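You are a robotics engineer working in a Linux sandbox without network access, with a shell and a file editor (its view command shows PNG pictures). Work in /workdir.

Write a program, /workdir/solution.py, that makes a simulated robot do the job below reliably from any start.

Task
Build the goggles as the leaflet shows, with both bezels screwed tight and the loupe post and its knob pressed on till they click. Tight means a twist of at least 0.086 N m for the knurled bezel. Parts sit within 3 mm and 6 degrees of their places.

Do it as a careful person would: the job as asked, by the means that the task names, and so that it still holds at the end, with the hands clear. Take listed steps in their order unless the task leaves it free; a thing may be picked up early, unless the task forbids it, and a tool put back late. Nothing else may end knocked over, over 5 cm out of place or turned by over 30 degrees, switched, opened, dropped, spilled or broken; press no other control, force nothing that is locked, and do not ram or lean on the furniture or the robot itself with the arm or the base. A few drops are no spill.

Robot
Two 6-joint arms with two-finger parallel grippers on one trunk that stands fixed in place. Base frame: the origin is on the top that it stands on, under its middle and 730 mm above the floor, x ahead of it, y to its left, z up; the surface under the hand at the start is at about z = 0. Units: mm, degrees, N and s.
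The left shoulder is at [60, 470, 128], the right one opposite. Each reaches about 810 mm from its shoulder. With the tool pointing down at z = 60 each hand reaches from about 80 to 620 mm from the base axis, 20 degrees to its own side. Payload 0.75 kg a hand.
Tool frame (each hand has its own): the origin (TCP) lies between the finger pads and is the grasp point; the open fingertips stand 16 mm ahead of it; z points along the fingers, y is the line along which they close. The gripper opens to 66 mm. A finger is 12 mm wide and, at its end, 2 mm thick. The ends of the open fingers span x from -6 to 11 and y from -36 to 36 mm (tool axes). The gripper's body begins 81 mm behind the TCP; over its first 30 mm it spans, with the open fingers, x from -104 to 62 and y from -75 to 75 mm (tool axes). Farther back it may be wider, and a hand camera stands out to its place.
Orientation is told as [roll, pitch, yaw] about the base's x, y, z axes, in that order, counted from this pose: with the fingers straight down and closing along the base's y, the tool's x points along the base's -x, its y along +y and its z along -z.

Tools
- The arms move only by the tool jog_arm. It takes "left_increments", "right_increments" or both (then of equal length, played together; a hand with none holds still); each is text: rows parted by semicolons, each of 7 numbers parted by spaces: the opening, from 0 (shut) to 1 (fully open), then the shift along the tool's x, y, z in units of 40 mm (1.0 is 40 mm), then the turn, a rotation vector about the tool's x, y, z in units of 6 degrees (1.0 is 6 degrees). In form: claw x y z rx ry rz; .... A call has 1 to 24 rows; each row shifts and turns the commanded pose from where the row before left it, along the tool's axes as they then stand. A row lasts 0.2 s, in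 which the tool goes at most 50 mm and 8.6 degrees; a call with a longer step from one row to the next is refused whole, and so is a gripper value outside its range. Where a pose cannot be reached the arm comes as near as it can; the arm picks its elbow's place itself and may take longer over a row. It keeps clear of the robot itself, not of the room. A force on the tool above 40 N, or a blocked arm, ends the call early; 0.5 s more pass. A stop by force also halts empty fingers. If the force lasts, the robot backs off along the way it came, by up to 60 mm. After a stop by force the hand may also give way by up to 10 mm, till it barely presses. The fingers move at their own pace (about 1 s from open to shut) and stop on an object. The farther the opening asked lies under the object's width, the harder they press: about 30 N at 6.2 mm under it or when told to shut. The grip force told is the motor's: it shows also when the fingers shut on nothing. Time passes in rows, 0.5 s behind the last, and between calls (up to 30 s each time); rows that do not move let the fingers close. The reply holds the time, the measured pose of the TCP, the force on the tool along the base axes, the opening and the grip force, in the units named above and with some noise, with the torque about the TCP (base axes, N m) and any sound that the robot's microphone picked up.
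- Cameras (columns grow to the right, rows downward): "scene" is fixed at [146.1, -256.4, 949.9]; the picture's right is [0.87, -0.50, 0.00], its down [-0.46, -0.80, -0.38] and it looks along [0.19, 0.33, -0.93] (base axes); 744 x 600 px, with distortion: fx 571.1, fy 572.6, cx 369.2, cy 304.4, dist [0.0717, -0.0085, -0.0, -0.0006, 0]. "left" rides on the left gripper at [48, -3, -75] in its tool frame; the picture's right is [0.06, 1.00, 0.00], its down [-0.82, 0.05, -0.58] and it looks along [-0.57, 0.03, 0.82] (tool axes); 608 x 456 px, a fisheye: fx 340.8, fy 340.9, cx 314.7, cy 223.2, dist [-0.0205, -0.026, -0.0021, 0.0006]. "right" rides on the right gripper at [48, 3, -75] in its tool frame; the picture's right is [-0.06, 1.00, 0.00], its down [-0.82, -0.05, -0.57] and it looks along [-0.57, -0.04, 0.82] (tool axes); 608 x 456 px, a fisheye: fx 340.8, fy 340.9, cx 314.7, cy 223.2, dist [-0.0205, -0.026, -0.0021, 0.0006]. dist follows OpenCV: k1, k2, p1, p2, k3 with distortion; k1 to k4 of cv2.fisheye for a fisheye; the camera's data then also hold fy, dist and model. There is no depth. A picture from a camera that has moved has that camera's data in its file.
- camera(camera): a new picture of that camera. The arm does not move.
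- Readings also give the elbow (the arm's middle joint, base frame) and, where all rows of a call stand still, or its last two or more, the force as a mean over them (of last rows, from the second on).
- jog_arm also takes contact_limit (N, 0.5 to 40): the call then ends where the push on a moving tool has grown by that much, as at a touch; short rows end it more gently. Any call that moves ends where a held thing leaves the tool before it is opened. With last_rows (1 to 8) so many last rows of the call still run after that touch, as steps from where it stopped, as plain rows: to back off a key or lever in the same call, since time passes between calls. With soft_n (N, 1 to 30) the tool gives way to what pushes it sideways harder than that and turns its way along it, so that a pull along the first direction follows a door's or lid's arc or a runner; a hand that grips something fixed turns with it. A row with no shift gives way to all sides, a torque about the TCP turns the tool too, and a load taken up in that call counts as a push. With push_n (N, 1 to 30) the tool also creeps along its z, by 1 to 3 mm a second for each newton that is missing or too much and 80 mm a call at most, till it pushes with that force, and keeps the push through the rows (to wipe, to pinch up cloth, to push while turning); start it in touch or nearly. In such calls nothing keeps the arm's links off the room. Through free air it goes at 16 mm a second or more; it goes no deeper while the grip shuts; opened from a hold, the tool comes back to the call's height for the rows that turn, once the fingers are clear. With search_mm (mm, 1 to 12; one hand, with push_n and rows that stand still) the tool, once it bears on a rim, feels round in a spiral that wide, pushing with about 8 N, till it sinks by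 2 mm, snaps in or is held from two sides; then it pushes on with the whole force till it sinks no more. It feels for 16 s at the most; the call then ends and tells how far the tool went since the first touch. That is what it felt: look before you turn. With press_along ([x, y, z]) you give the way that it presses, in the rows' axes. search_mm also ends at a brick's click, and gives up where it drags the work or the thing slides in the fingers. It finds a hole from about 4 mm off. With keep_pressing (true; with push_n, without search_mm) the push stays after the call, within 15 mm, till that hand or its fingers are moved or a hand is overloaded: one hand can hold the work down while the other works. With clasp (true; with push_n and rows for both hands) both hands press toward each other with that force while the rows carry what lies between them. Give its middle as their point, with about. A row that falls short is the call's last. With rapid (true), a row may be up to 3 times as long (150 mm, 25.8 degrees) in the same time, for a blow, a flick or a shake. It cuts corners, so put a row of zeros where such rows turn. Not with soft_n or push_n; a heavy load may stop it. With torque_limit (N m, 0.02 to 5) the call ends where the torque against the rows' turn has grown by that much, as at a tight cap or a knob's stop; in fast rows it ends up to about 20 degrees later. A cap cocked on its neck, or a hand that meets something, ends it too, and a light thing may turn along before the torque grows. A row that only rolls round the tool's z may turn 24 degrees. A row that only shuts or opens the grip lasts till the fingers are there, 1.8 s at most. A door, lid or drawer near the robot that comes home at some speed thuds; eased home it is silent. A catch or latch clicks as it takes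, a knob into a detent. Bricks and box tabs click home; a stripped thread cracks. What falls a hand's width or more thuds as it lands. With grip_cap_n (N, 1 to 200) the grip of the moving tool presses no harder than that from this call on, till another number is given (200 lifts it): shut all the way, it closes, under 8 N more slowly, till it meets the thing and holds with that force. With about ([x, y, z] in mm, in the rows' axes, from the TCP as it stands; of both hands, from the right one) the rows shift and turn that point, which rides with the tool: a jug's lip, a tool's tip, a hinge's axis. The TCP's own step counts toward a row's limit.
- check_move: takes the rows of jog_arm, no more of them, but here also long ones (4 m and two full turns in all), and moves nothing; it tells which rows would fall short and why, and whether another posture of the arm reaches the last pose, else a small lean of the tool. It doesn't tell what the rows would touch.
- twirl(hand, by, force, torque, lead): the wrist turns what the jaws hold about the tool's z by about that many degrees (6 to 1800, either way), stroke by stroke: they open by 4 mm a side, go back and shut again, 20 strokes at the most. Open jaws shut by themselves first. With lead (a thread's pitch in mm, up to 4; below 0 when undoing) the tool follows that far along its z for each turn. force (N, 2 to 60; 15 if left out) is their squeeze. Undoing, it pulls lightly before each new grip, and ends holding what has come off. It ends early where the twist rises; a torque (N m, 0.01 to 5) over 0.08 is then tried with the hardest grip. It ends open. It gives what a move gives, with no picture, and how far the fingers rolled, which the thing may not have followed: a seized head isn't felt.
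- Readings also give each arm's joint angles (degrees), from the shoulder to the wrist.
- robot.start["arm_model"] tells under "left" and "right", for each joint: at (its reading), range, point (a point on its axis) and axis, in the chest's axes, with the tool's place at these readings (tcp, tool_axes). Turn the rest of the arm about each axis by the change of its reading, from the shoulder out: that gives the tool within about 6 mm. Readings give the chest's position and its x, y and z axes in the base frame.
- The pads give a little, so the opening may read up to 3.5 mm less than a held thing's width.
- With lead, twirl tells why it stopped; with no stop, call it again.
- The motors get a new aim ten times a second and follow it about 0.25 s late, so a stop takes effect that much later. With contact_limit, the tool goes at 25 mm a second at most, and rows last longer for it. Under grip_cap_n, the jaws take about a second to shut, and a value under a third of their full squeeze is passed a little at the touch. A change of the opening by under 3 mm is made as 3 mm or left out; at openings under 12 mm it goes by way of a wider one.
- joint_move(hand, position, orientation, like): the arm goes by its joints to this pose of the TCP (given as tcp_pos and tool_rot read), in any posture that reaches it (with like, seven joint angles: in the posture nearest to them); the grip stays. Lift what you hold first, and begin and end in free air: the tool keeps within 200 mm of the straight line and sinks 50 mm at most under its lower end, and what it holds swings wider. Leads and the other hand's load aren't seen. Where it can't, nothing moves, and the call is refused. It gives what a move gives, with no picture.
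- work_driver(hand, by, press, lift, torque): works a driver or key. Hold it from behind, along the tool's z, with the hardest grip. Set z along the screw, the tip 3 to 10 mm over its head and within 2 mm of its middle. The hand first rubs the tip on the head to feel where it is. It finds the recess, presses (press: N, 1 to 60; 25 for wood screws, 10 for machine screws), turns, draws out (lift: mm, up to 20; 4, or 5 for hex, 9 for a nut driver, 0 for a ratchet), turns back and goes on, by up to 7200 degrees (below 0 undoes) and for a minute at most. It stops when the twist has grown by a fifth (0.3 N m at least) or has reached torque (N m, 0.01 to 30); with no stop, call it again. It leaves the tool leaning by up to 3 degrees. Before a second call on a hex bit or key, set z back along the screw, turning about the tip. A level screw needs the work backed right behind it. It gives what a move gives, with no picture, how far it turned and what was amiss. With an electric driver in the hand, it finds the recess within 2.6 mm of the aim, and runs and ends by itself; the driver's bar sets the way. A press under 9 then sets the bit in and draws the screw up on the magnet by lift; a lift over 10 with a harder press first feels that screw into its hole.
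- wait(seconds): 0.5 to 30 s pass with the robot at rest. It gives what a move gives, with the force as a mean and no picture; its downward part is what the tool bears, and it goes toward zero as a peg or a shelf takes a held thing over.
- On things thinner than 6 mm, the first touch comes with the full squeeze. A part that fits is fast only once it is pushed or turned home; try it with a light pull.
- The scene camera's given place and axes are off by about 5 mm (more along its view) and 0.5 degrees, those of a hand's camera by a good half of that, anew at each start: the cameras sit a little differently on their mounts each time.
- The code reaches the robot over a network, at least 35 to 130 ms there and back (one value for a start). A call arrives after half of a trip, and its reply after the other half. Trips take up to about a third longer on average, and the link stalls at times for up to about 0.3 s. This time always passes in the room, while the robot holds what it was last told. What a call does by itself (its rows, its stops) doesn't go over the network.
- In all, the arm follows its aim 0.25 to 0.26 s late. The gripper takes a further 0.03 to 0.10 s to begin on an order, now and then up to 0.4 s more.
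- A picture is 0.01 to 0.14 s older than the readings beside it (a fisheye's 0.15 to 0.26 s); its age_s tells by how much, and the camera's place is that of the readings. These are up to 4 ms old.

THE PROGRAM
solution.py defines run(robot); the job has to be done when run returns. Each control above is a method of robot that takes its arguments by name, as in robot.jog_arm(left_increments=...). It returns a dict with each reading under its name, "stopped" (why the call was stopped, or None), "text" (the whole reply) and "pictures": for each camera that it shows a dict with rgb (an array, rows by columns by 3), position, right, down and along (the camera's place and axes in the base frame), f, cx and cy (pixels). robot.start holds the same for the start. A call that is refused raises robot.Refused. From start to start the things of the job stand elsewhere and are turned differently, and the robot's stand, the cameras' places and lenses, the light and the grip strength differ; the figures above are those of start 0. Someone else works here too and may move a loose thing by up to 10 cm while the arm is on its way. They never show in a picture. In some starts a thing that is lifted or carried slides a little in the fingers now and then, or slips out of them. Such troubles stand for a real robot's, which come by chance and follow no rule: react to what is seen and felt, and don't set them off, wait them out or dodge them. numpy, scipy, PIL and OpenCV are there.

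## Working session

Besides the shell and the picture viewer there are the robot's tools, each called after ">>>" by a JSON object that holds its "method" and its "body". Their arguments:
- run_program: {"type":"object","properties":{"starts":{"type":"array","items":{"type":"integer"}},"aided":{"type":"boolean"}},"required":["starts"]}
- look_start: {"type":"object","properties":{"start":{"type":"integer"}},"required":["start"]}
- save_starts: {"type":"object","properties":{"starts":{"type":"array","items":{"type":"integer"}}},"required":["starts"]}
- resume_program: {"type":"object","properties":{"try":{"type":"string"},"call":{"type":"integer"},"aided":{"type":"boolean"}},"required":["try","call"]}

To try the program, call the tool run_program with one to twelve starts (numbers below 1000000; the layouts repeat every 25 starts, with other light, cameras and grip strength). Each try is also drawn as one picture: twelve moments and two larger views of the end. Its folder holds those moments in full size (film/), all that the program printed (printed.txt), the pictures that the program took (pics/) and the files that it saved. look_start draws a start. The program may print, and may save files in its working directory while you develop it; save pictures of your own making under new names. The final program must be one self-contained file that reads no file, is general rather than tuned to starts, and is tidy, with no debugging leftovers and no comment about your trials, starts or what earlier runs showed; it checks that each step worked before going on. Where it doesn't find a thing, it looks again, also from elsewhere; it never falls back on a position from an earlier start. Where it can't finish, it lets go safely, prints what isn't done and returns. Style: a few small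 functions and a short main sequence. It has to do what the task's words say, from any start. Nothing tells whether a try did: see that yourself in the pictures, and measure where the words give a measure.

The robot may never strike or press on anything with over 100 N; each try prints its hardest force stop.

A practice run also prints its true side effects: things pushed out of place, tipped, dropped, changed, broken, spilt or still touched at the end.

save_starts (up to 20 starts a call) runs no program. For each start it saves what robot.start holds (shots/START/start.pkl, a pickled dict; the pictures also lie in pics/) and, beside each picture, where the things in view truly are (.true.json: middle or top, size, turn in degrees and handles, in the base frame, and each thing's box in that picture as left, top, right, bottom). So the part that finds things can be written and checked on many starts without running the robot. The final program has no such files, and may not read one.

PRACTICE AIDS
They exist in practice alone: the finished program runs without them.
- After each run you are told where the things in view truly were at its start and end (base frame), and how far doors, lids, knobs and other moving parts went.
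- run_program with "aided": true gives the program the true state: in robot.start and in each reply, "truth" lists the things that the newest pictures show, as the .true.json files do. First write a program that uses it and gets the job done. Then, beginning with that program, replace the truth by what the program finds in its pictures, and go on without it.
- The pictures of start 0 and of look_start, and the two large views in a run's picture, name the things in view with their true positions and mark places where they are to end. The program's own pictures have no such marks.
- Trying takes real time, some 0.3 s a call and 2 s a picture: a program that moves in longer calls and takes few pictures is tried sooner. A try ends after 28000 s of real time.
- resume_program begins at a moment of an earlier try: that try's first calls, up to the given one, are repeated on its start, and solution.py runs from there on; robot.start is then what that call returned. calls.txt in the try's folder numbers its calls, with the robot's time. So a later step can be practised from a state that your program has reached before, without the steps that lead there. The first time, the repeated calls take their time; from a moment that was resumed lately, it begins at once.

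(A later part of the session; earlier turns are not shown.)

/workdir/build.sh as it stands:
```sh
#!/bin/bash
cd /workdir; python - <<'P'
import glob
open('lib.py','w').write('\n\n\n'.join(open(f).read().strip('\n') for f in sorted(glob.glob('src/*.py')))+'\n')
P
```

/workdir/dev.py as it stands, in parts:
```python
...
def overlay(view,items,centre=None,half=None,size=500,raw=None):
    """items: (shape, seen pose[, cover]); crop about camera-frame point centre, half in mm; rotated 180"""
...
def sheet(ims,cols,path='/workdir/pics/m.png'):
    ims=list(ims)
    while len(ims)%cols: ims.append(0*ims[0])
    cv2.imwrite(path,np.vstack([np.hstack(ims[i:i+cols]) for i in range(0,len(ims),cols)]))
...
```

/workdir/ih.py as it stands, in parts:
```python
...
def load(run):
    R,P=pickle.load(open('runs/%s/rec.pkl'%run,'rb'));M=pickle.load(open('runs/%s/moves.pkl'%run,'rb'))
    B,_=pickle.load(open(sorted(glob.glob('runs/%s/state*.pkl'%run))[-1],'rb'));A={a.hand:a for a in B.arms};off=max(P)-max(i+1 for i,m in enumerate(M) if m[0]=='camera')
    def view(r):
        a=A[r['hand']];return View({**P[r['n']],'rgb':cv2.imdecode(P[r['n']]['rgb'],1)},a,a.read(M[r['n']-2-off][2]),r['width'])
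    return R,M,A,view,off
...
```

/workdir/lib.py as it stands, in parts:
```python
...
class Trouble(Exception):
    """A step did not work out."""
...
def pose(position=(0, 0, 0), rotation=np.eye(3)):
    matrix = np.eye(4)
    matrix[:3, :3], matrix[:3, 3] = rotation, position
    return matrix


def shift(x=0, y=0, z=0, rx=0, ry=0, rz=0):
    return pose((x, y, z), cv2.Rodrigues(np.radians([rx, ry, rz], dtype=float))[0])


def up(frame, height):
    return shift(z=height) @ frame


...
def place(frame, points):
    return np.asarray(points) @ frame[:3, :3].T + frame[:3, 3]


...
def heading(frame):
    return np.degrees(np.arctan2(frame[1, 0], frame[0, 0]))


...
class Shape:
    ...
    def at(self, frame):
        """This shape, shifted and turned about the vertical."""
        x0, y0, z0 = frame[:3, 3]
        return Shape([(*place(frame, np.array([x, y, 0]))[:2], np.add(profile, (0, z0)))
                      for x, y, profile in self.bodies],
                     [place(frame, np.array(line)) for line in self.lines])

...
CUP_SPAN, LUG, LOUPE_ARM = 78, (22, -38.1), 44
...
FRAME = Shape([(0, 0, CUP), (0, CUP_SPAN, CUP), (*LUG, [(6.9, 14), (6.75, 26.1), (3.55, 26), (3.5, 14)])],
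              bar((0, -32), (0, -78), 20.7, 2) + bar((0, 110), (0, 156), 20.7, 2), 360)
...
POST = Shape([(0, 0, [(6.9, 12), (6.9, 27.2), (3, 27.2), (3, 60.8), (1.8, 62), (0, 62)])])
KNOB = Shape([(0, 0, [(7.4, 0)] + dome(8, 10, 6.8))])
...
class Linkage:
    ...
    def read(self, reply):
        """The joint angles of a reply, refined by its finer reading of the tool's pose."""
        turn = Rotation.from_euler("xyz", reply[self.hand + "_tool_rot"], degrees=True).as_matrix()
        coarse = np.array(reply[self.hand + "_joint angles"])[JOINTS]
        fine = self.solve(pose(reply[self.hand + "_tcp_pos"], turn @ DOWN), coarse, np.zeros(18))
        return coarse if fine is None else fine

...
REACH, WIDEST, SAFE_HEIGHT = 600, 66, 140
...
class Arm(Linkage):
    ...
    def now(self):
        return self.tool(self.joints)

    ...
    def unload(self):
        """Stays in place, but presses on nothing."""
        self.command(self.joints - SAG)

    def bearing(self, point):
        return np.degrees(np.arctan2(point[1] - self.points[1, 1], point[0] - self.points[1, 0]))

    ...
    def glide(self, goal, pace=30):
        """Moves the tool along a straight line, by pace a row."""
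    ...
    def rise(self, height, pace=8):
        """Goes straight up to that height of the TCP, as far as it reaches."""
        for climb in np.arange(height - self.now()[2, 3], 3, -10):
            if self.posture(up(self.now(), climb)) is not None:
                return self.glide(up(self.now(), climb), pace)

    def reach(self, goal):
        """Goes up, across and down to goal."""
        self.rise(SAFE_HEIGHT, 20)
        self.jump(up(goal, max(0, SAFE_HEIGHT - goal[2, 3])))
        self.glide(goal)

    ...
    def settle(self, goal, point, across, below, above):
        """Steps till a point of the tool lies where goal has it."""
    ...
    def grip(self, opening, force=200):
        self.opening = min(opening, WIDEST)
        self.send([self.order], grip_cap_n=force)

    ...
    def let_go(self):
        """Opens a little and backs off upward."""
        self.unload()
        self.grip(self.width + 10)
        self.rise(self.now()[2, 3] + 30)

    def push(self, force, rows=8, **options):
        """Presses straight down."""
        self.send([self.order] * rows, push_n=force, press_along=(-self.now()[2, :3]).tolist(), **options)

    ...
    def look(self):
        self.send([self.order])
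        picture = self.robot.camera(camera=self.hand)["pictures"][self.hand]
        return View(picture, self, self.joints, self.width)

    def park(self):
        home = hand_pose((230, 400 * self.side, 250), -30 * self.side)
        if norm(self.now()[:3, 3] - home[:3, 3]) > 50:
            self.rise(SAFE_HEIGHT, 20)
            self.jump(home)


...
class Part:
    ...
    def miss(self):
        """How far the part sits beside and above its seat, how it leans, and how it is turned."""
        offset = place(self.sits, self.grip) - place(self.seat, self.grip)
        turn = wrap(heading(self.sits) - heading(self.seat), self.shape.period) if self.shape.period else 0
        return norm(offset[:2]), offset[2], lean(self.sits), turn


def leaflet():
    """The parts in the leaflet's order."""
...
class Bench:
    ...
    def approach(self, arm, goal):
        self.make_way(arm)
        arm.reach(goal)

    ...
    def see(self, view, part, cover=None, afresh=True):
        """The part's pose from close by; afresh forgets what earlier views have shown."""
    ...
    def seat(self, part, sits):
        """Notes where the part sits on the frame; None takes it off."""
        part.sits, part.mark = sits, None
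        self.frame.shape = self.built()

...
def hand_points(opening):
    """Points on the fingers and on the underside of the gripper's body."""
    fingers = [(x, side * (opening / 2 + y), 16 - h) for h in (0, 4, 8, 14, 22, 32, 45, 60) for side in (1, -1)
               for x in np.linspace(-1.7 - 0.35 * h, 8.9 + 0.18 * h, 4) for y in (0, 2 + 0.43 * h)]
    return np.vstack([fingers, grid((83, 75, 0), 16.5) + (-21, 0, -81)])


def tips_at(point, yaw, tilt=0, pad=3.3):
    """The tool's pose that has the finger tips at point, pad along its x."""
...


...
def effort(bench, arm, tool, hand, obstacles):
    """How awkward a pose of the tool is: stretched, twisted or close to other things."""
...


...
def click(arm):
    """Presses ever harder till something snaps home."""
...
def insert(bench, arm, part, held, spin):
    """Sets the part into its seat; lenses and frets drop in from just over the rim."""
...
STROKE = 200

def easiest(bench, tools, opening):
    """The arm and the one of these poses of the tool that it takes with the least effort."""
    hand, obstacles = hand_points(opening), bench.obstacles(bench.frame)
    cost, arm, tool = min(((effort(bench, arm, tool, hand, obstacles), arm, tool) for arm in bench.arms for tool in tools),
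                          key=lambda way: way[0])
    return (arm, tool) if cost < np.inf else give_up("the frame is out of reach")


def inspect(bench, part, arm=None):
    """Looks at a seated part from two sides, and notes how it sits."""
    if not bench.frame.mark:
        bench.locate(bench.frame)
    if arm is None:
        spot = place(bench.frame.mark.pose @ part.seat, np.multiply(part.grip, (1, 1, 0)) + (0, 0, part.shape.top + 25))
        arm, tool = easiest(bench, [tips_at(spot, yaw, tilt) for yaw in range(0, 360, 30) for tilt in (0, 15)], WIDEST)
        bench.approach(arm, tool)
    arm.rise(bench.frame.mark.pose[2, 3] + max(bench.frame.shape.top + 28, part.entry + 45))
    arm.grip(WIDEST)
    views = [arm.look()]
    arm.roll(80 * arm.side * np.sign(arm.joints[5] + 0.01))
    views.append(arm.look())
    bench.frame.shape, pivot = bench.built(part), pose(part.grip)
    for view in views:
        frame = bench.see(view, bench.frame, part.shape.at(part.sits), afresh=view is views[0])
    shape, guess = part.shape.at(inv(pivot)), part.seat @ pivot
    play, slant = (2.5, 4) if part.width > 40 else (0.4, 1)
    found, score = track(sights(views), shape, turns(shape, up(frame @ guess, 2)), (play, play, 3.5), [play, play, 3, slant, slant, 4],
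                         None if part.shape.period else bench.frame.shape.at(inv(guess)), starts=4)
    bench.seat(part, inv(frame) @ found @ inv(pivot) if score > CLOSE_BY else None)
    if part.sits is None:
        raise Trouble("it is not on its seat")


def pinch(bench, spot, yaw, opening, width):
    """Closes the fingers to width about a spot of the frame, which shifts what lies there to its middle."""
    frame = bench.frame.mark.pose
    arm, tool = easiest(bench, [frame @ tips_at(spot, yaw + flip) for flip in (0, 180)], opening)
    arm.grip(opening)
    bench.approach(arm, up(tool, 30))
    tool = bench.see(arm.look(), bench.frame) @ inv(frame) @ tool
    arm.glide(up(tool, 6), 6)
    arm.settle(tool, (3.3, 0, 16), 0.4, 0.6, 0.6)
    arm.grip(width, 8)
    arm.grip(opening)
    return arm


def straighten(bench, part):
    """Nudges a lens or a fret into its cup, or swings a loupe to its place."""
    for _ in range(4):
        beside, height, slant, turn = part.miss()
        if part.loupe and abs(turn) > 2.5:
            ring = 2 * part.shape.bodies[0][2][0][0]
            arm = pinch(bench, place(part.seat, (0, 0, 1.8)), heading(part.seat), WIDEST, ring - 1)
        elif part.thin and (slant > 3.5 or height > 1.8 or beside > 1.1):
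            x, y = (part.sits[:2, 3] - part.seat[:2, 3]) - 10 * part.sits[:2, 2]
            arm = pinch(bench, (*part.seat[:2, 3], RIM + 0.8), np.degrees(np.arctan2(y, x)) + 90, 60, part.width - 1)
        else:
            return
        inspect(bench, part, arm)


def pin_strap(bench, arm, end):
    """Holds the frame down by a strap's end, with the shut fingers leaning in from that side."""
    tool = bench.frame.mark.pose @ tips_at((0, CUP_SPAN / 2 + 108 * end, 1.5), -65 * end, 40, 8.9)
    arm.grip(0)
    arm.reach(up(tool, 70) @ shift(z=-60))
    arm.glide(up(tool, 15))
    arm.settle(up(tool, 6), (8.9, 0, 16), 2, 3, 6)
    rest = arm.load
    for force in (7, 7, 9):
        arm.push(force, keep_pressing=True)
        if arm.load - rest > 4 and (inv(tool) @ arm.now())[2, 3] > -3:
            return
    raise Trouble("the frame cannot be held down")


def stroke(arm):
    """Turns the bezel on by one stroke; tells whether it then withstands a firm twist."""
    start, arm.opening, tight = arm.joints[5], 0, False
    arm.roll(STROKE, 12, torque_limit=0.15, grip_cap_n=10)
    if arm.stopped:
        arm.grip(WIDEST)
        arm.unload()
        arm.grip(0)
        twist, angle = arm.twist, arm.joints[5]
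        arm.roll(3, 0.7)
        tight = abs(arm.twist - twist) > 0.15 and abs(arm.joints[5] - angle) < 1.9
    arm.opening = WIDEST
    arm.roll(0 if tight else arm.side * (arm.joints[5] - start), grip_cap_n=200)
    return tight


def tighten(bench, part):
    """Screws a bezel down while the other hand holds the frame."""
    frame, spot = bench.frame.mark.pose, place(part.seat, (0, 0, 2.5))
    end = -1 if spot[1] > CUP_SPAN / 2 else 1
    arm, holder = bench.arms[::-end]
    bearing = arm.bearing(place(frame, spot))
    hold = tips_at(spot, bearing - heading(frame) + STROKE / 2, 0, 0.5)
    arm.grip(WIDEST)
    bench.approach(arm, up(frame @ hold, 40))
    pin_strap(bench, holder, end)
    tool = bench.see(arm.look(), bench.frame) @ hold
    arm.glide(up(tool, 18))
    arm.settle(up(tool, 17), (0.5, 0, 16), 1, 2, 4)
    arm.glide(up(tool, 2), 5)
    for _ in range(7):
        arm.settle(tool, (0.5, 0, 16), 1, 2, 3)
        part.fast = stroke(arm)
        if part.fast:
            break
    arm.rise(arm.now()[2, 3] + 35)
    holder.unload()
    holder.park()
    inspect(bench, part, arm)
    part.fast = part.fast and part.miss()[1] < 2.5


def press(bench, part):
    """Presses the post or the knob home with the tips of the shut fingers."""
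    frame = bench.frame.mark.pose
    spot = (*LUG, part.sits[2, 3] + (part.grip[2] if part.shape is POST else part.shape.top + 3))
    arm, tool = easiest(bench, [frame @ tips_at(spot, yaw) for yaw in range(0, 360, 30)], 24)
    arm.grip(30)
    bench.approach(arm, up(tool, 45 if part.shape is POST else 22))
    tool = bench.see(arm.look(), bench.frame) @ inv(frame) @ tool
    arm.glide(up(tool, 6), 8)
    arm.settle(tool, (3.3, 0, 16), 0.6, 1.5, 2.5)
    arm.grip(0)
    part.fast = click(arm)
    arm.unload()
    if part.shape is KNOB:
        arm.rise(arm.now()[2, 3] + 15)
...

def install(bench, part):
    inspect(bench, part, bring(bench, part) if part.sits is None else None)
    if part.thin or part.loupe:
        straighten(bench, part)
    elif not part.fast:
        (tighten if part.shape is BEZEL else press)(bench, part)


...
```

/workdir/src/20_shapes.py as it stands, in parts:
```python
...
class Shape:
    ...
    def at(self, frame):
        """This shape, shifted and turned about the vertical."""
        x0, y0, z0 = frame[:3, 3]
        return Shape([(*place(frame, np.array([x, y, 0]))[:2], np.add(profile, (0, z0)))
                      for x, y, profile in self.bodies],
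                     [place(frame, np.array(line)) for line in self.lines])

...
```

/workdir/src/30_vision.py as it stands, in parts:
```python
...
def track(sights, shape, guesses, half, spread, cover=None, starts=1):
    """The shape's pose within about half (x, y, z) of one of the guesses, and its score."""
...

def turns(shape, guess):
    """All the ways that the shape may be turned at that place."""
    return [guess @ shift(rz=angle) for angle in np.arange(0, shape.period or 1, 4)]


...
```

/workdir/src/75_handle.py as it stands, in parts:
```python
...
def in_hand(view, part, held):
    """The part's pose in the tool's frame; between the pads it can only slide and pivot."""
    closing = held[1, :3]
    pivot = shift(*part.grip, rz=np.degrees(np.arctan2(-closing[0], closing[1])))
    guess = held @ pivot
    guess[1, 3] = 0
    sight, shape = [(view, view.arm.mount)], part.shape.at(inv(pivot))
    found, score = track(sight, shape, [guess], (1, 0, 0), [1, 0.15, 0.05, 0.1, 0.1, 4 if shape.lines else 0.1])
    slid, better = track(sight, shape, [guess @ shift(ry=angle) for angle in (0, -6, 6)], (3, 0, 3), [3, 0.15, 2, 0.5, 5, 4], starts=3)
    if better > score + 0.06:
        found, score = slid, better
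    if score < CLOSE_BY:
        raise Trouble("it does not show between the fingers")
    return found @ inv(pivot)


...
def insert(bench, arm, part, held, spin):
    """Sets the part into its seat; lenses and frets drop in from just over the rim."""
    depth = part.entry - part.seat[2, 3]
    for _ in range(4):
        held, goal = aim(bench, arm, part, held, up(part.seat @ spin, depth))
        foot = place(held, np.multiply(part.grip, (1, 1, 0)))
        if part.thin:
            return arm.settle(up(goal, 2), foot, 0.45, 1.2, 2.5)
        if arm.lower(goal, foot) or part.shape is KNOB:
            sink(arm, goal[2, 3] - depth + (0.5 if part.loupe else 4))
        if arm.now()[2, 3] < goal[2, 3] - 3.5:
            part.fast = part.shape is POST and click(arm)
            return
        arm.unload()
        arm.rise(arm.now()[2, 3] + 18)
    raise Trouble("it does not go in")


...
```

View /workdir/pics/m.png

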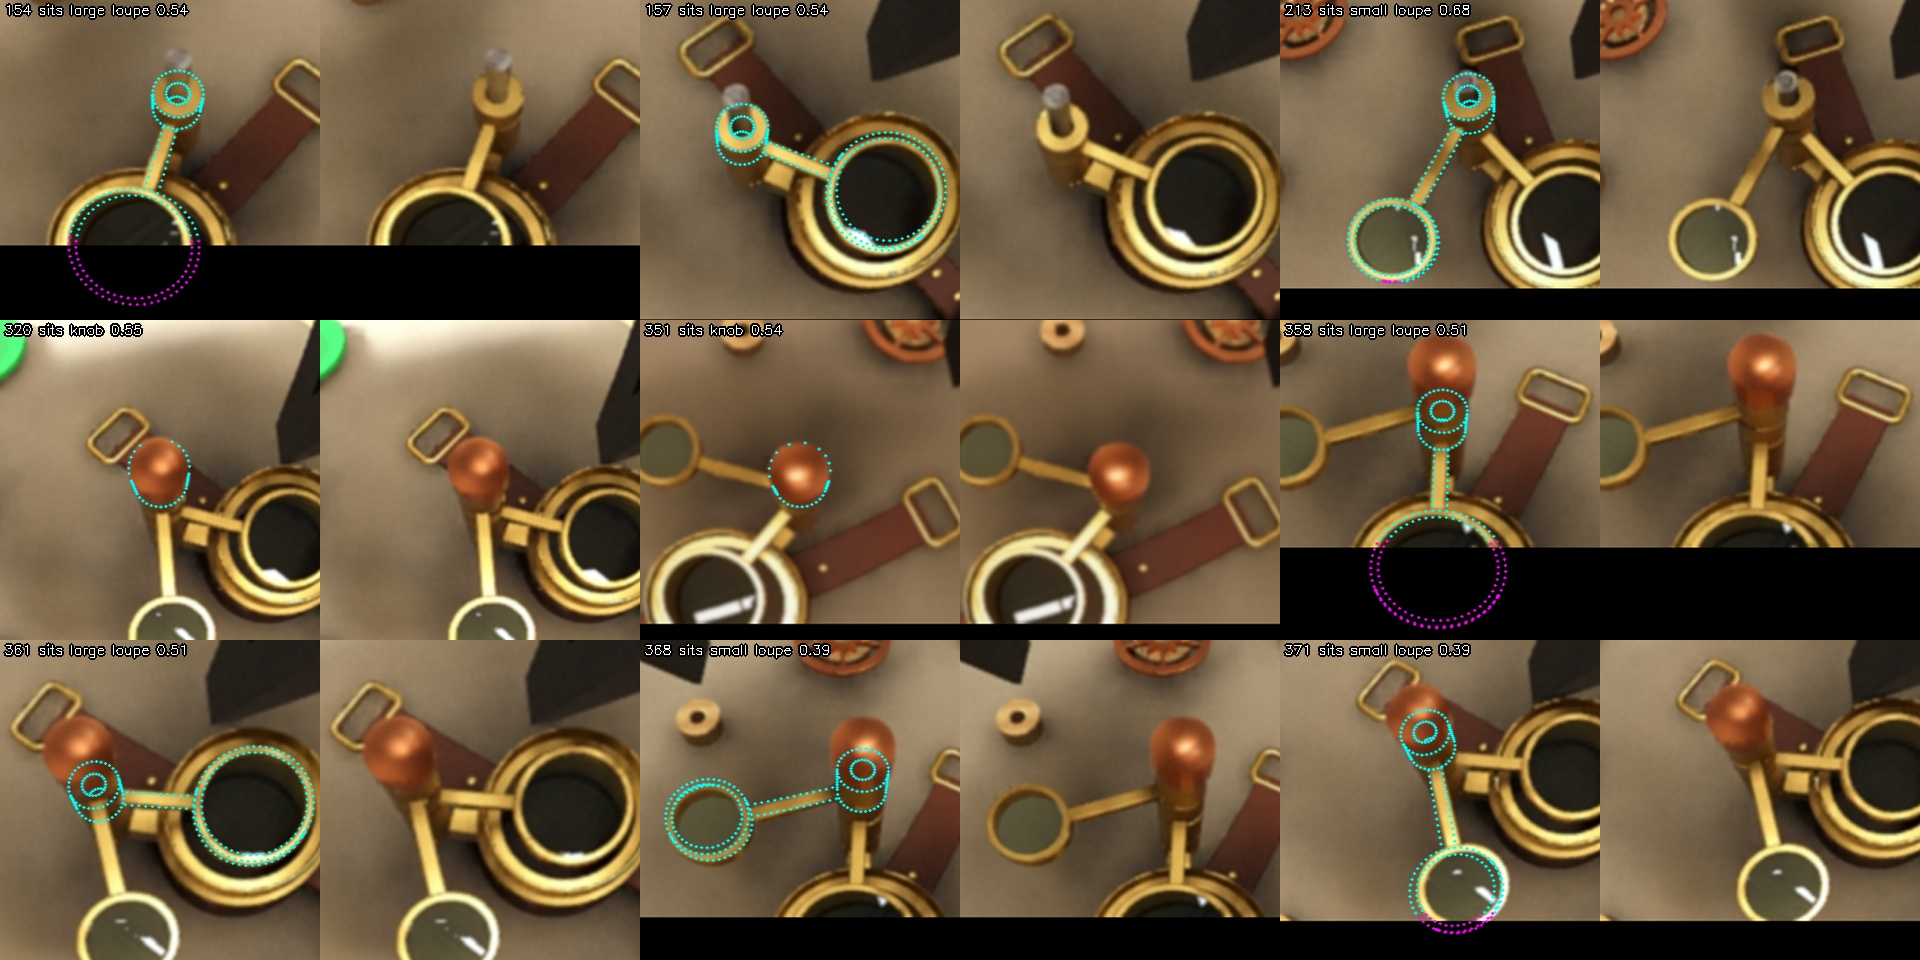

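```bash
cd /workdir; export OMP_NUM_THREADS=1 OPENBLAS_NUM_THREADS=1; python - <<'P'
s=open('src/30_vision.py').read()
s=s.replace('''def turns(shape, guess):
    """All the ways that the shape may be turned at that place."""
    return [guess @ shift(rz=angle) for angle in np.arange(0, shape.period or 1, 4)]''','''def turns(shape, guess, step=4):
    """All the ways that the shape may be turned at that place."""
    return [guess @ shift(rz=angle) for angle in np.arange(0, shape.period or 1, step)]''')
open('src/30_vision.py','w').write(s)
P
./build.sh; cat > insp.py <<'P'
from ih import *
def cases(run):
    R,M,A,view,off=load(run);parts={p.name:p for p in leaflet()}
    for i,r in enumerate(R):
        if r['kind']=='sits' and R[i-1]['kind']=='sits':
            part=parts[r['name']];V=[(view(q),q['camera']) for q in R[i-1:i+1]];frame=R[i-2]['camera']@R[i-2]['seen']
            built=sum((parts[k].shape.at(T) for k,T in r['sits'].items() if T is not None and k!=part.name),FRAME)
            yield r['n'],part,V,frame,built
if __name__=='__main__':
  for run in sys.argv[2:]:
    for n,part,V,frame,built in cases(run):
        if sys.argv[1] not in part.name+'.': continue
        pivot=pose(part.grip);shape,guess=part.shape.at(inv(pivot)),part.seat@pivot;out=[]
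        for step,play,slant in (((4,.4,1),(1.5,.4,1),(1.5,.6,2)) if part.width<40 else [(4,2.5,4)]):
            t=time.time();found,score=track(V,shape,turns(shape,up(frame@guess,2),step),(play,play,3.5),[play,play,3,slant,slant,4],built.at(inv(guess)),starts=4)
            part.sits=inv(frame)@found@inv(pivot);out.append('%.2f %s %.0fs'%(score,np.array(part.miss()).round(1),time.time()-t))
        print(run,n,part.name,*out)
P
python insp.py . 032_start5 032_start7 030_start13 030_start1 029_start0 029_start2 | sed 's/  */ /g;s/\[ /[/g;s/ \]/]/g'
```

```text
032_start5 100 loupe post 0.60 [0.3 0.4 0.3 0.] 0s 0.60 [0.3 0.4 0.3 0.] 0s 0.60 [0.3 0.4 0.3 0.] 0s
032_start5 157 large loupe 0.59 [0.6 2.2 3.7 -0.3] 0s 0.59 [0.6 2.2 3.7 -0.3] 0s 0.61 [0.7 2.4 4.5 -0.1] 0s
032_start5 213 small loupe 0.72 [0.2 2.1 2. 1.4] 0s 0.72 [0.2 2.1 2. 1.4] 0s 0.72 [0.2 2.2 2.3 1.4] 0s
032_start5 320 knob 0.55 [0.6 1.8 0.3 0.] 0s 0.55 [0.6 1.8 0.3 0.] 0s 0.55 [0.8 1.5 2.5 0.] 0s
032_start5 351 knob 0.54 [0.3 1.5 2. 0.] 0s 0.54 [0.3 1.5 2. 0.] 0s 0.60 [0.7 4.9 7.8 0.] 0s
032_start5 361 large loupe 0.61 [0.3 0.6 1.7 -1.4] 0s 0.61 [0.3 0.6 1.7 -1.4] 0s 0.62 [0.3 1.1 2.5 -1.3] 0s
032_start5 371 small loupe 0.44 [0.4 0.8 1.1 2.] 0s 0.44 [0.4 0.8 1.1 2.] 0s 0.45 [0.4 1. 2.1 1.9] 0s
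032_start7 109 loupe post 0.65 [0.5 0.3 0.4 0.] 0s 0.65 [0.5 0.3 0.4 0.] 0s 0.66 [0.5 0.3 0.4 0.] 0s
032_start7 161 large loupe 0.65 [0.5 2.9 3.3 -1.3] 0s 0.65 [0.5 2.9 3.3 -1.3] 0s 0.67 [0.5 3.3 4.1 -1.3] 0s
032_start7 209 small loupe 0.73 [0.5 2.4 2.9 1.] 0s 0.73 [0.5 2.4 2.9 1.] 0s 0.73 [0.5 2.6 3.5 0.9] 0s
032_start7 259 knob 0.64 [0.7 2.5 2.4 0.] 0s 0.64 [0.7 2.5 2.4 0.] 0s 0.65 [0.7 2.6 3.5 0.] 0s
032_start7 288 knob 0.63 [0.6 0.8 1.4 0.] 0s 0.63 [0.6 0.8 1.4 0.] 0s 0.62 [0.7 0.8 2.7 0.] 0s
032_start7 297 large loupe 0.72 [0.1 0.4 0.5 1.] 0s 0.72 [0.1 0.4 0.5 1.] 0s 0.72 [0.1 0.5 0.6 0.9] 0s
032_start7 307 small loupe 0.45 [0.3 1.9 1.7 2.5] 0s 0.45 [0.3 1.9 1.7 2.5] 0s 0.46 [0.3 1.7 2.4 2.6] 0s
030_start13 86 right bezel 0.72 [0.2 3.2 0.4 0.] 0s
030_start13 152 right bezel 0.72 [0.2 0.1 0.6 0.] 0s
030_start13 311 loupe post 0.66 [0.3 0.2 0.3 0.] 0s 0.66 [0.3 0.2 0.3 0.] 0s 0.66 [0.3 0.2 0.3 0.] 0s
030_start13 366 large loupe 0.73 [0.4 2.2 2.7 0.] 0s 0.73 [0.4 2.2 2.7 0.] 0s 0.73 [0.4 2.4 3. 0.1] 0s
030_start13 422 small loupe 0.70 [0.5 1.5 2.1 0.4] 0s 0.70 [0.5 1.5 2.1 0.4] 0s 0.70 [0.4 1.6 2.2 0.4] 0s
030_start1 99 right bezel 0.71 [0.2 3.2 0.7 0.] 0s
030_start1 150 right bezel 0.73 [0.2 0.1 1. 0.] 0s
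030_start1 249 loupe post 0.61 [0.3 0.6 0.2 0.] 0s 0.61 [0.3 0.6 0.2 0.] 0s 0.61 [0.3 0.6 0.2 0.] 0s
030_start1 307 large loupe 0.58 [0.7 4.3 5.4 -0.8] 0s 0.58 [0.7 4.3 5.4 -0.8] 0s 0.60 [0.9 4.6 7.3 -0.4] 0s
030_start1 318 large loupe 0.55 [0.6 4.1 2.3 -1.] 0s 0.55 [0.6 4.1 2.3 -1.] 0s 0.55 [0.7 4. 3.4 -0.5] 0s
030_start1 328 large loupe 0.57 [0.7 4.3 2.4 -0.8] 0s 0.57 [0.7 4.3 2.4 -0.8] 0s 0.57 [0.7 4.4 3.4 -0.7] 0s
030_start1 338 large loupe 0.55 [0.7 3.2 2.5 -0.8] 0s 0.55 [0.7 3.2 2.5 -0.8] 0s 0.55 [0.8 3.1 3.4 -0.5] 0s
030_start1 348 large loupe 0.56 [0.8 3.4 2.6 -0.6] 0s 0.56 [0.8 3.4 2.6 -0.6] 0s 0.56 [0.8 3.6 3.8 -0.4] 0s
030_start1 358 large loupe 0.54 [0.7 3.7 2.8 -0.6] 0s 0.54 [0.7 3.7 2.8 -0.6] 0s 0.53 [0.9 3.6 4.1 -0.3] 0s
029_start0 90 green lens 0.81 [0.3 -0.5 1.1 0.] 0s
029_start0 137 orange lens 0.81 [0.2 0.1 0.2 0.] 0s
029_start0 188 cog fret 0.76 [0.5 -0.7 1.6 -0.2] 0s
029_start0 225 cross fret 0.81 [0.3 0.7 0.8 -0.3] 0s
029_start0 281 left bezel 0.70 [0.3 4.4 0.3 0.] 0s
029_start0 346 left bezel 0.65 [0.5 1.6 0.3 0.] 0s
029_start0 355 left bezel 0.68 [0.4 1.4 0.9 0.] 0s
029_start0 391 left bezel 0.69 [0.4 1.3 0.5 0.] 0s
029_start0 437 right bezel 0.65 [0.2 3.6 0.5 0.] 0s
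029_start0 458 right bezel 0.69 [0.2 4.4 0.7 0.] 0s
029_start0 479 right bezel 0.70 [0.2 4.5 0.9 0.] 0s
029_start0 499 right bezel 0.68 [0.3 4.3 0.6 0.] 0s
029_start0 520 right bezel 0.69 [0.3 4.5 0.7 0.] 0s
029_start0 540 right bezel 0.69 [0.2 4.4 0.7 0.] 0s
029_start2 103 green lens 0.77 [0.5 -0.7 1.6 0.] 0s
029_start2 217 orange lens 0.83 [0.2 0.1 1.2 0.] 0s
029_start2 270 cog fret 0.75 [0.4 -0.2 1. 0.] 0s
029_start2 308 cross fret 0.78 [0.2 0.9 1.3 -0.2] 0s
029_start2 351 left bezel 0.69 [0.2 4. 0.6 0.] 0s
029_start2 424 left bezel 0.69 [0.2 1.4 0.4 0.] 0s
029_start2 515 right bezel 0.70 [0.2 3.8 0.1 0.] 0s
029_start2 537 right bezel 0.73 [0.1 3.9 0.3 0.] 0s
029_start2 560 right bezel 0.68 [0.1 4. 0.3 0.] 0s
029_start2 582 right bezel 0.70 [0.3 3.4 0.4 0.] 0s
029_start2 604 right bezel 0.71 [0.1 3.9 0.2 0.] 0s
029_start2 626 right bezel 0.64 [0.2 4.4 0.7 0.] 0s
```

```bash
cd /workdir; export OMP_NUM_THREADS=1 OPENBLAS_NUM_THREADS=1; python - <<'P'
from insp import *
ims=[]
for run in ('032_start5','032_start7'):
  for n,part,V,frame,built in cases(run):
    if n not in (371,307): continue
    pivot=pose(part.grip);shape,guess=part.shape.at(inv(pivot)),part.seat@pivot
    for v,C in V:
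        F,s=fit([(v,C)],built,frame,[3]*6);print('frame',s,gap(frame,F))
        found,score=track([(v,C)],shape,turns(shape,up(frame@guess,2),1.5),(.4,.4,3.5),[.4,.4,3,1,1,4],built.at(inv(guess)),starts=8)
        part.sits=inv(frame)@found@inv(pivot);print(score,np.array(part.miss()))
        S=inv(C)@found@inv(pivot);ims.append(overlay(v,[(part.shape,S)],place(S,(15,0,0)),35,480));ims.append(overlay(v,[],place(S,(15,0,0)),35,480))
    for starts in (4,8,16):
        found,score=track(V,shape,turns(shape,up(frame@guess,2),1.5),(.4,.4,3.5),[.4,.4,3,1,1,4],built.at(inv(guess)),starts=starts)
        part.sits=inv(frame)@found@inv(pivot);print(' both',score,np.array(part.miss()))
sheet(ims,4)
P
```

```text
frame 0.6412920467571214 [ 0.49 -0.65 -2.5   0.06  0.47 -0.35]
0.4652658624314589 [ 0.17 -0.23  1.68  1.27]
frame 0.7216268660181013 [-0.27  0.04 -0.03 -0.06  0.31  0.12]
0.4472938156224647 [ 0.51 -2.5   0.98  1.94]
 both 0.44261458874292564 [0.37 0.84 1.13 2.02]
 both 0.44261458874292564 [0.37 0.84 1.13 2.02]
 both 0.44261458874292564 [0.37 0.84 1.13 2.02]
frame 0.6944638790172966 [-0.08  0.13 -0.04 -0.09 -0.11 -0.  ]
0.4032476446955225 [0.53 1.37 0.8  2.65]
frame 0.7460705914949475 [ 0.12 -0.12 -0.07  0.08 -0.04  0.01]
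0.5297366414421611 [0.71 2.92 2.15 2.34]
 both 0.45339273528418383 [0.33 1.91 1.65 2.54]
 both 0.45339273528418383 [0.33 1.91 1.65 2.54]
 both 0.45339273528418383 [0.33 1.91 1.65 2.54]
```

View /workdir/pics/m.png

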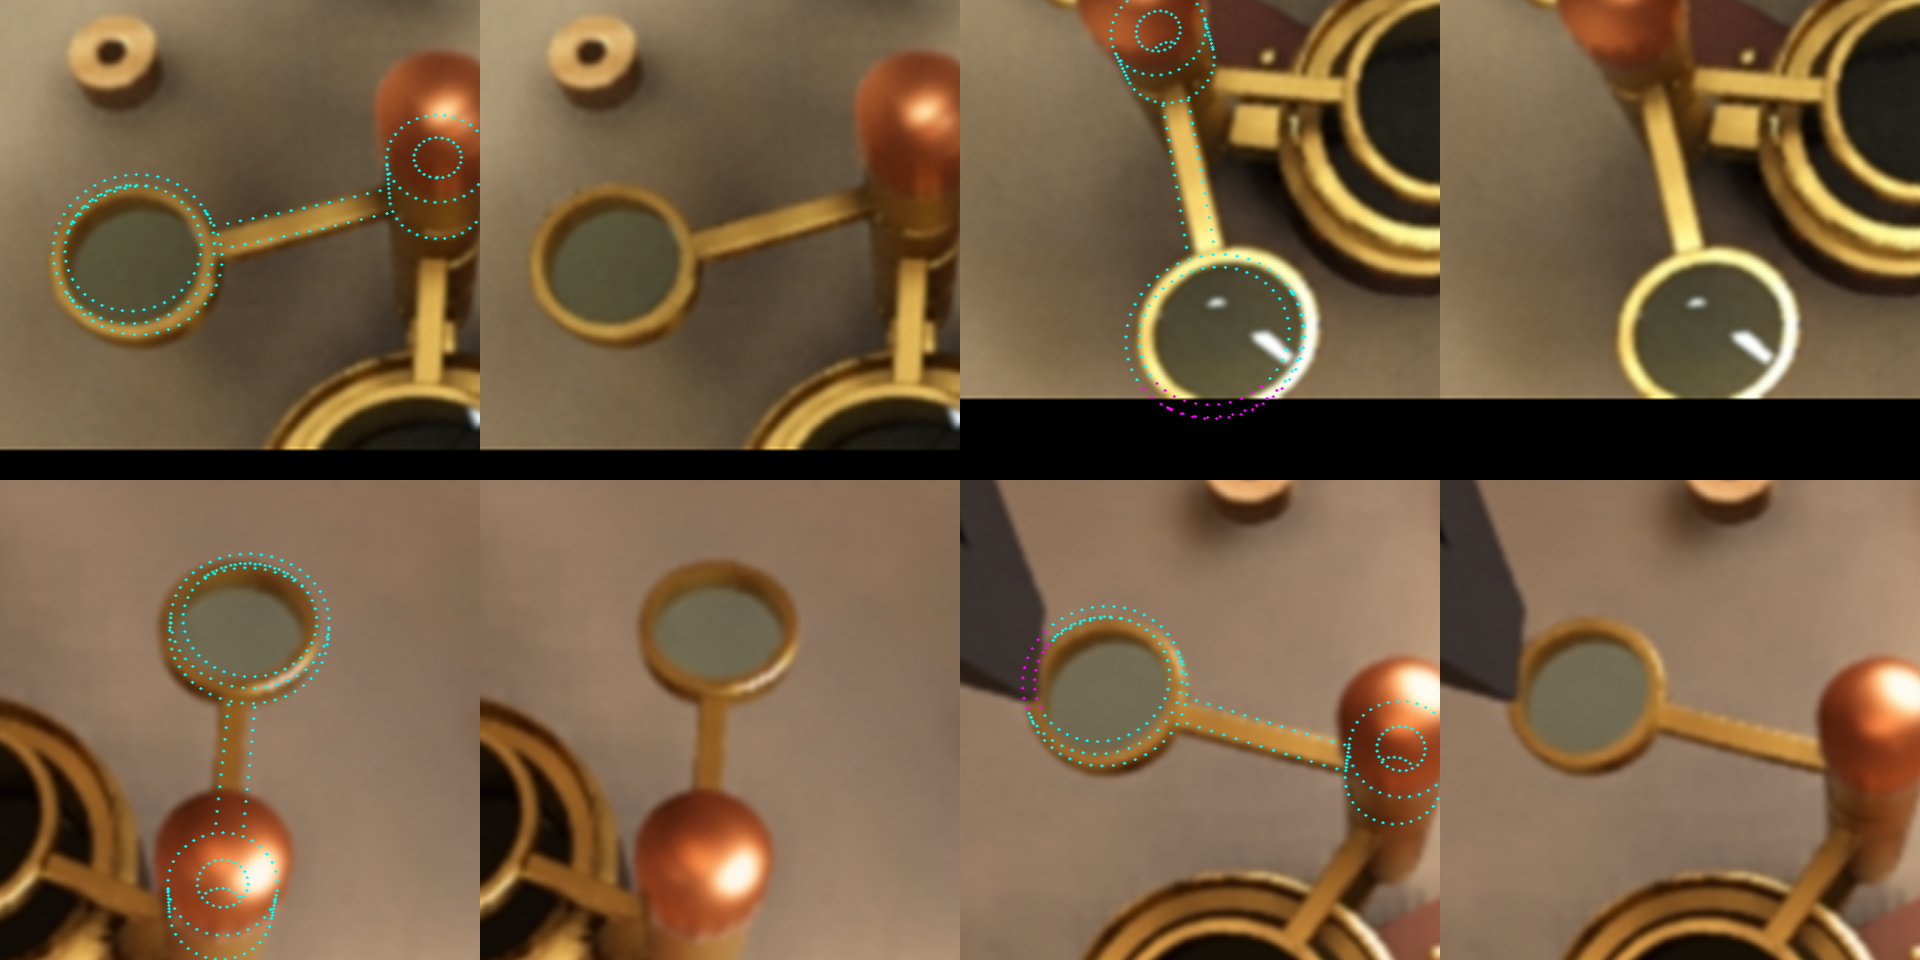

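```bash
cd /workdir; export OMP_NUM_THREADS=1 OPENBLAS_NUM_THREADS=1; python - <<'P'
s=open('src/20_shapes.py').read()
s=s.replace("[place(frame, np.array(line)) for line in self.lines])","[place(frame, np.array(line)) for line in self.lines], self.period)")
open('src/20_shapes.py','w').write(s)
s=open('src/75_handle.py').read()
s=s.replace("4 if shape.lines else 0.1","4 if shape.period else 0.1").replace("(0.5 if part.loupe else 4)","(2.5 if part.loupe else 4)")
open('src/75_handle.py','w').write(s)
P
./build.sh; sed -i 's/((4,.4,1),(1.5,.4,1),(1.5,.6,2))/((4,.4,1),(2,.4,1))/' insp.py; (python insp.py 'e loupe' 032_start5 032_start7; python insp.py 'l loupe' 032_start5 032_start7;  python insp.py fret 029_start0 029_start2) | sed 's/  */ /g;s/\[ /[/g;s/ \]/]/g'
```

```text
032_start5 157 large loupe 0.79 [0.3 2.7 3.7 -3.3] 0s 0.79 [0.3 2.7 3.7 -3.3] 0s
032_start5 361 large loupe 0.76 [0.2 1.9 2. -2.5] 0s 0.76 [0.2 1.9 2. -2.5] 0s
032_start7 161 large loupe 0.71 [0.5 3.1 4.1 -1.6] 0s 0.74 [0.5 3.1 3.9 -1.5] 0s
032_start7 297 large loupe 0.72 [0.1 0.4 0.5 1.] 0s 0.72 [0.1 0.7 0.7 1.] 0s
032_start5 213 small loupe 0.72 [0.1 2.4 2.9 1.7] 0s 0.72 [0.1 2.3 2.5 1.6] 0s
032_start5 371 small loupe 0.75 [0.1 1.4 0.8 5.1] 0s 0.76 [0.1 2.2 1.7 5.] 0s
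032_start7 209 small loupe 0.73 [0.5 2.4 2.9 1.] 0s 0.73 [0.5 2.5 2.9 1.1] 0s
032_start7 307 small loupe 0.62 [0.3 2.5 1.2 4.7] 0s 0.62 [0.3 2.5 1.2 4.7] 0s
029_start0 188 cog fret 0.76 [0.5 -0.7 1.6 -0.2] 0s
029_start0 225 cross fret 0.81 [0.3 0.7 0.8 -0.3] 0s
029_start2 270 cog fret 0.75 [0.4 -0.2 1. 0.] 0s
029_start2 308 cross fret 0.78 [0.2 0.9 1.3 -0.2] 0s
```

```bash
cd /workdir; python - <<'P'
s=open('src/30_vision.py').read()
s=s.replace("def turns(shape, guess, step=4):","def turns(shape, guess):").replace("shape.period or 1, step)","shape.period or 1, 4)")
open('src/30_vision.py','w').write(s)
s=open('src/80_finish.py').read()
s=s.replace("None if part.shape.period else bench.frame.shape.at(inv(guess)), starts=4)","bench.frame.shape.at(inv(guess)), starts=4)")
s=s.replace('''def easiest(bench, tools, opening):
    """The arm and the one of these poses of the tool that it takes with the least effort."""
    hand, obstacles = hand_points(opening), bench.obstacles(bench.frame)
    cost, arm, tool = min(((effort(bench, arm, tool, hand, obstacles), arm, tool) for arm in bench.arms for tool in tools),''','''def easiest(bench, arms, tools, opening):
    """The arm and the one of these poses of the tool that it takes with the least effort."""
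    hand, obstacles = hand_points(opening), bench.obstacles(bench.frame)
    cost, arm, tool = min(((effort(bench, arm, tool, hand, obstacles), arm, tool) for arm in arms for tool in tools),''')
s=s.replace("easiest(bench, [tips_at(spot, yaw, tilt)","easiest(bench, bench.arms, [tips_at(spot, yaw, tilt)").replace("easiest(bench, [frame @ tips_at(spot, yaw + flip)","easiest(bench, bench.arms, [frame @ tips_at(spot, yaw + flip)")
old=s[s.index('def pin_strap('):s.index('def stroke(')]
new='''def pin_strap(bench, arm):
    """Holds the frame down by the strap's end on that arm's side, with the shut fingers leaning in."""
    tool = bench.frame.mark.pose @ tips_at((0, CUP_SPAN / 2 + 108 * arm.side, 1.5), -65 * arm.side, 40, 8.9)
    arm.grip(0)
    arm.reach(up(tool, 70) @ shift(z=-60))
    arm.glide(up(tool, 15))
    arm.settle(up(tool, 6), (8.9, 0, 16), 2, 3, 6)
    rest = arm.load
    for force in (7, 7, 9):
        arm.push(force, keep_pressing=True)
        if arm.load - rest > 4 and (inv(tool) @ arm.now())[2, 3] > -3:
            return
    raise Trouble("the frame cannot be held down")


def brace(bench, arm, holder, hold):
    """Has the holder pin the frame while the arm waits over hold (frame's axes); gives hold as it lies then."""
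    bench.approach(arm, up(bench.frame.mark.pose @ hold, 40))
    pin_strap(bench, holder)
    return bench.see(arm.look(), bench.frame) @ hold


'''
s=s.replace(old,new)
s=s[:s.index('def tighten(')]+'''def tighten(bench, part):
    """Screws a bezel down while the other hand holds the frame."""
    frame, spot = bench.frame.mark.pose, place(part.seat, (0, 0, 2.5))
    arm, holder = bench.arms if spot[1] > CUP_SPAN / 2 else bench.arms[::-1]
    arm.grip(WIDEST)
    tool = brace(bench, arm, holder, tips_at(spot, arm.bearing(place(frame, spot)) - heading(frame) + STROKE / 2, 0, 0.5))
    arm.glide(up(tool, 18))
    arm.settle(up(tool, 17), (0.5, 0, 16), 1, 2, 4)
    arm.glide(up(tool, 2), 5)
    for _ in range(7):
        arm.settle(tool, (0.5, 0, 16), 1, 2, 3)
        part.fast = stroke(arm)
        if part.fast:
            break
    arm.rise(arm.now()[2, 3] + 35)
    holder.unload()
    holder.park()
    inspect(bench, part, arm)
    part.fast = part.fast and part.miss()[1] < 2.5


def press(bench, part):
    """Presses the post or the knob home with the finger tips, while the other hand keeps the frame from tipping."""
    frame, (holder, arm) = bench.frame.mark.pose, bench.arms
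    spot = (*LUG, part.sits[2, 3] + (part.grip[2] if part.shape is POST else part.shape.top + 1))
    _, tool = easiest(bench, [arm], [frame @ tips_at(spot, yaw, tilt) for yaw in range(0, 360, 30) for tilt in (0, 10)], 24)
    arm.grip(30)
    tool = brace(bench, arm, holder, inv(frame) @ tool)
    arm.glide(up(tool, 6), 8)
    arm.settle(tool, (3.3, 0, 16), 0.6, 1, 2.5)
    arm.grip(0)
    part.fast = click(arm)
    arm.unload()
    if part.shape is KNOB:
        arm.rise(arm.now()[2, 3] + 15)
    arm.let_go()
    holder.unload()
    holder.park()
    inspect(bench, part, arm)
'''
open('src/80_finish.py','w').write(s)
s=open('src/90_main.py').read()
old=s[s.index('    beside, height'):s.index('def install')]
new='''    beside, height, slant, turn = part.miss()
    if part.loupe:
        return abs(turn) < 3
    return beside < 2 and height < 2.5 and slant < 4 and (part.thin or part.fast)


'''
s=s.replace(old,new)
open('src/90_main.py','w').write(s)
P
./build.sh; sed -n '/^def press/,/^def install/p' lib.py | head -5; cat > solution.py <<'P'
import sys
sys.path.insert(0,'/workdir')
import devrun
def run(robot): devrun.run(robot)
P
```

```text
def press(bench, part):
    """Presses the post or the knob home with the finger tips, while the other hand keeps the frame from tipping."""
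    frame, (holder, arm) = bench.frame.mark.pose, bench.arms
    spot = (*LUG, part.sits[2, 3] + (part.grip[2] if part.shape is POST else part.shape.top + 1))
    _, tool = easiest(bench, [arm], [frame @ tips_at(spot, yaw, tilt) for yaw in range(0, 360, 30) for tilt in (0, 10)], 24)
```

>>> {"method": "run_program", "body": {"starts": [6,8]}}

```text
start 6: the program ran to its end; ended at 800 s after 712 calls; force stops 0; side effects: none; picture: runs/033_start6/film.png
truly, at the start (base frame, mm): goggle frame middle [325.0, 50.0, 27.0], turned -90.0 degrees; green lens middle [350.0, -165.0, 21.0], turned -90.0 degrees; orange lens middle [415.0, 220.0, 21.0], turned -90.0 degrees; copper cog fret middle [415.0, -110.0, 21.0], turned -90.0 degrees; silver cross fret middle [350.0, 265.0, 21.0], turned -90.0 degrees; large loupe middle [450.0, 106.0, 15.0], turned 13.0 degrees; small loupe middle [500.0, 216.0, 15.0], turned -95.0 degrees; knurled bezel middle [242.0, 258.0, 15.0], turned -27.0 degrees; knurled bezel middle [470.0, -191.0, 15.0], turned 73.0 degrees; loupe post middle [440.0, -35.0, 40.0], turned -90.0 degrees; copper knob middle [439.0, 156.0, 17.0], turned 99.0 degrees; beige project board middle [370.0, 50.0, 10.0], turned -90.0 degrees; goggles leaflet middle [641.0, 41.0, 133.0], turned -90.0 degrees
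truly, at the end (base frame, mm): goggle frame middle [326.0, 50.0, 27.0], turned -90.0 degrees; green lens middle [326.0, 89.0, 41.0], turned -75.0 degrees; orange lens middle [327.0, 11.0, 41.0], turned -115.0 degrees; copper cog fret middle [326.0, 89.0, 44.0], turned -90.0 degrees; silver cross fret middle [327.0, 11.0, 44.0], turned -90.0 degrees; large loupe middle [336.0, -4.0, 56.0], turned -61.0 degrees; small loupe middle [366.0, -10.0, 69.0], turned -135.0 degrees; knurled bezel middle [326.0, 89.0, 43.0], turned -55.0 degrees; knurled bezel middle [326.0, 11.0, 43.0], turned 79.0 degrees; loupe post middle [348.0, -27.0, 54.0], turned -86.0 degrees; copper knob middle [348.0, -27.0, 83.0], turned 74.0 degrees
large loupe: the large loupe is not where it was
The goggles are built.

start 8: the program ran to its end; ended at 759 s after 634 calls; force stops 0; side effects: none; picture: runs/033_start8/film.png
truly, at the start (base frame, mm): goggle frame middle [325.0, 50.0, 27.0], turned -90.0 degrees; green lens middle [350.0, -165.0, 21.0], turned -90.0 degrees; orange lens middle [415.0, 220.0, 21.0], turned -90.0 degrees; copper cog fret middle [415.0, -110.0, 21.0], turned -90.0 degrees; silver cross fret middle [350.0, 265.0, 21.0], turned -90.0 degrees; large loupe middle [436.0, 65.0, 15.0], turned -70.0 degrees; small loupe middle [432.0, 298.0, 15.0], turned 101.0 degrees; knurled bezel middle [267.0, 247.0, 15.0], turned -119.0 degrees; knurled bezel middle [227.0, -105.0, 15.0], turned -173.0 degrees; loupe post middle [440.0, -35.0, 40.0], turned -90.0 degrees; copper knob middle [417.0, -177.0, 17.0], turned -172.0 degrees; beige project board middle [370.0, 50.0, 10.0], turned -90.0 degrees; goggles leaflet middle [643.0, 11.0, 133.0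], turned -90.0 degrees
truly, at the end (base frame, mm): goggle frame middle [325.0, 48.0, 27.0], turned -89.0 degrees; green lens middle [324.0, 87.0, 41.0], turned -78.0 degrees; orange lens middle [327.0, 9.0, 41.0], turned -115.0 degrees; copper cog fret middle [325.0, 87.0, 44.0], turned -88.0 degrees; silver cross fret middle [326.0, 10.0, 44.0], turned -89.0 degrees; large loupe middle [336.0, -5.0, 56.0], turned -59.0 degrees; small loupe middle [366.0, -10.0, 69.0], turned -133.0 degrees; knurled bezel middle [324.0, 87.0, 43.0], turned -148.0 degrees; knurled bezel middle [326.0, 9.0, 43.0], turned 179.0 degrees; loupe post middle [349.0, -28.0, 54.0], turned -81.0 degrees; copper knob middle [349.0, -28.0, 83.0], turned -160.0 degrees
The goggles are built.
```

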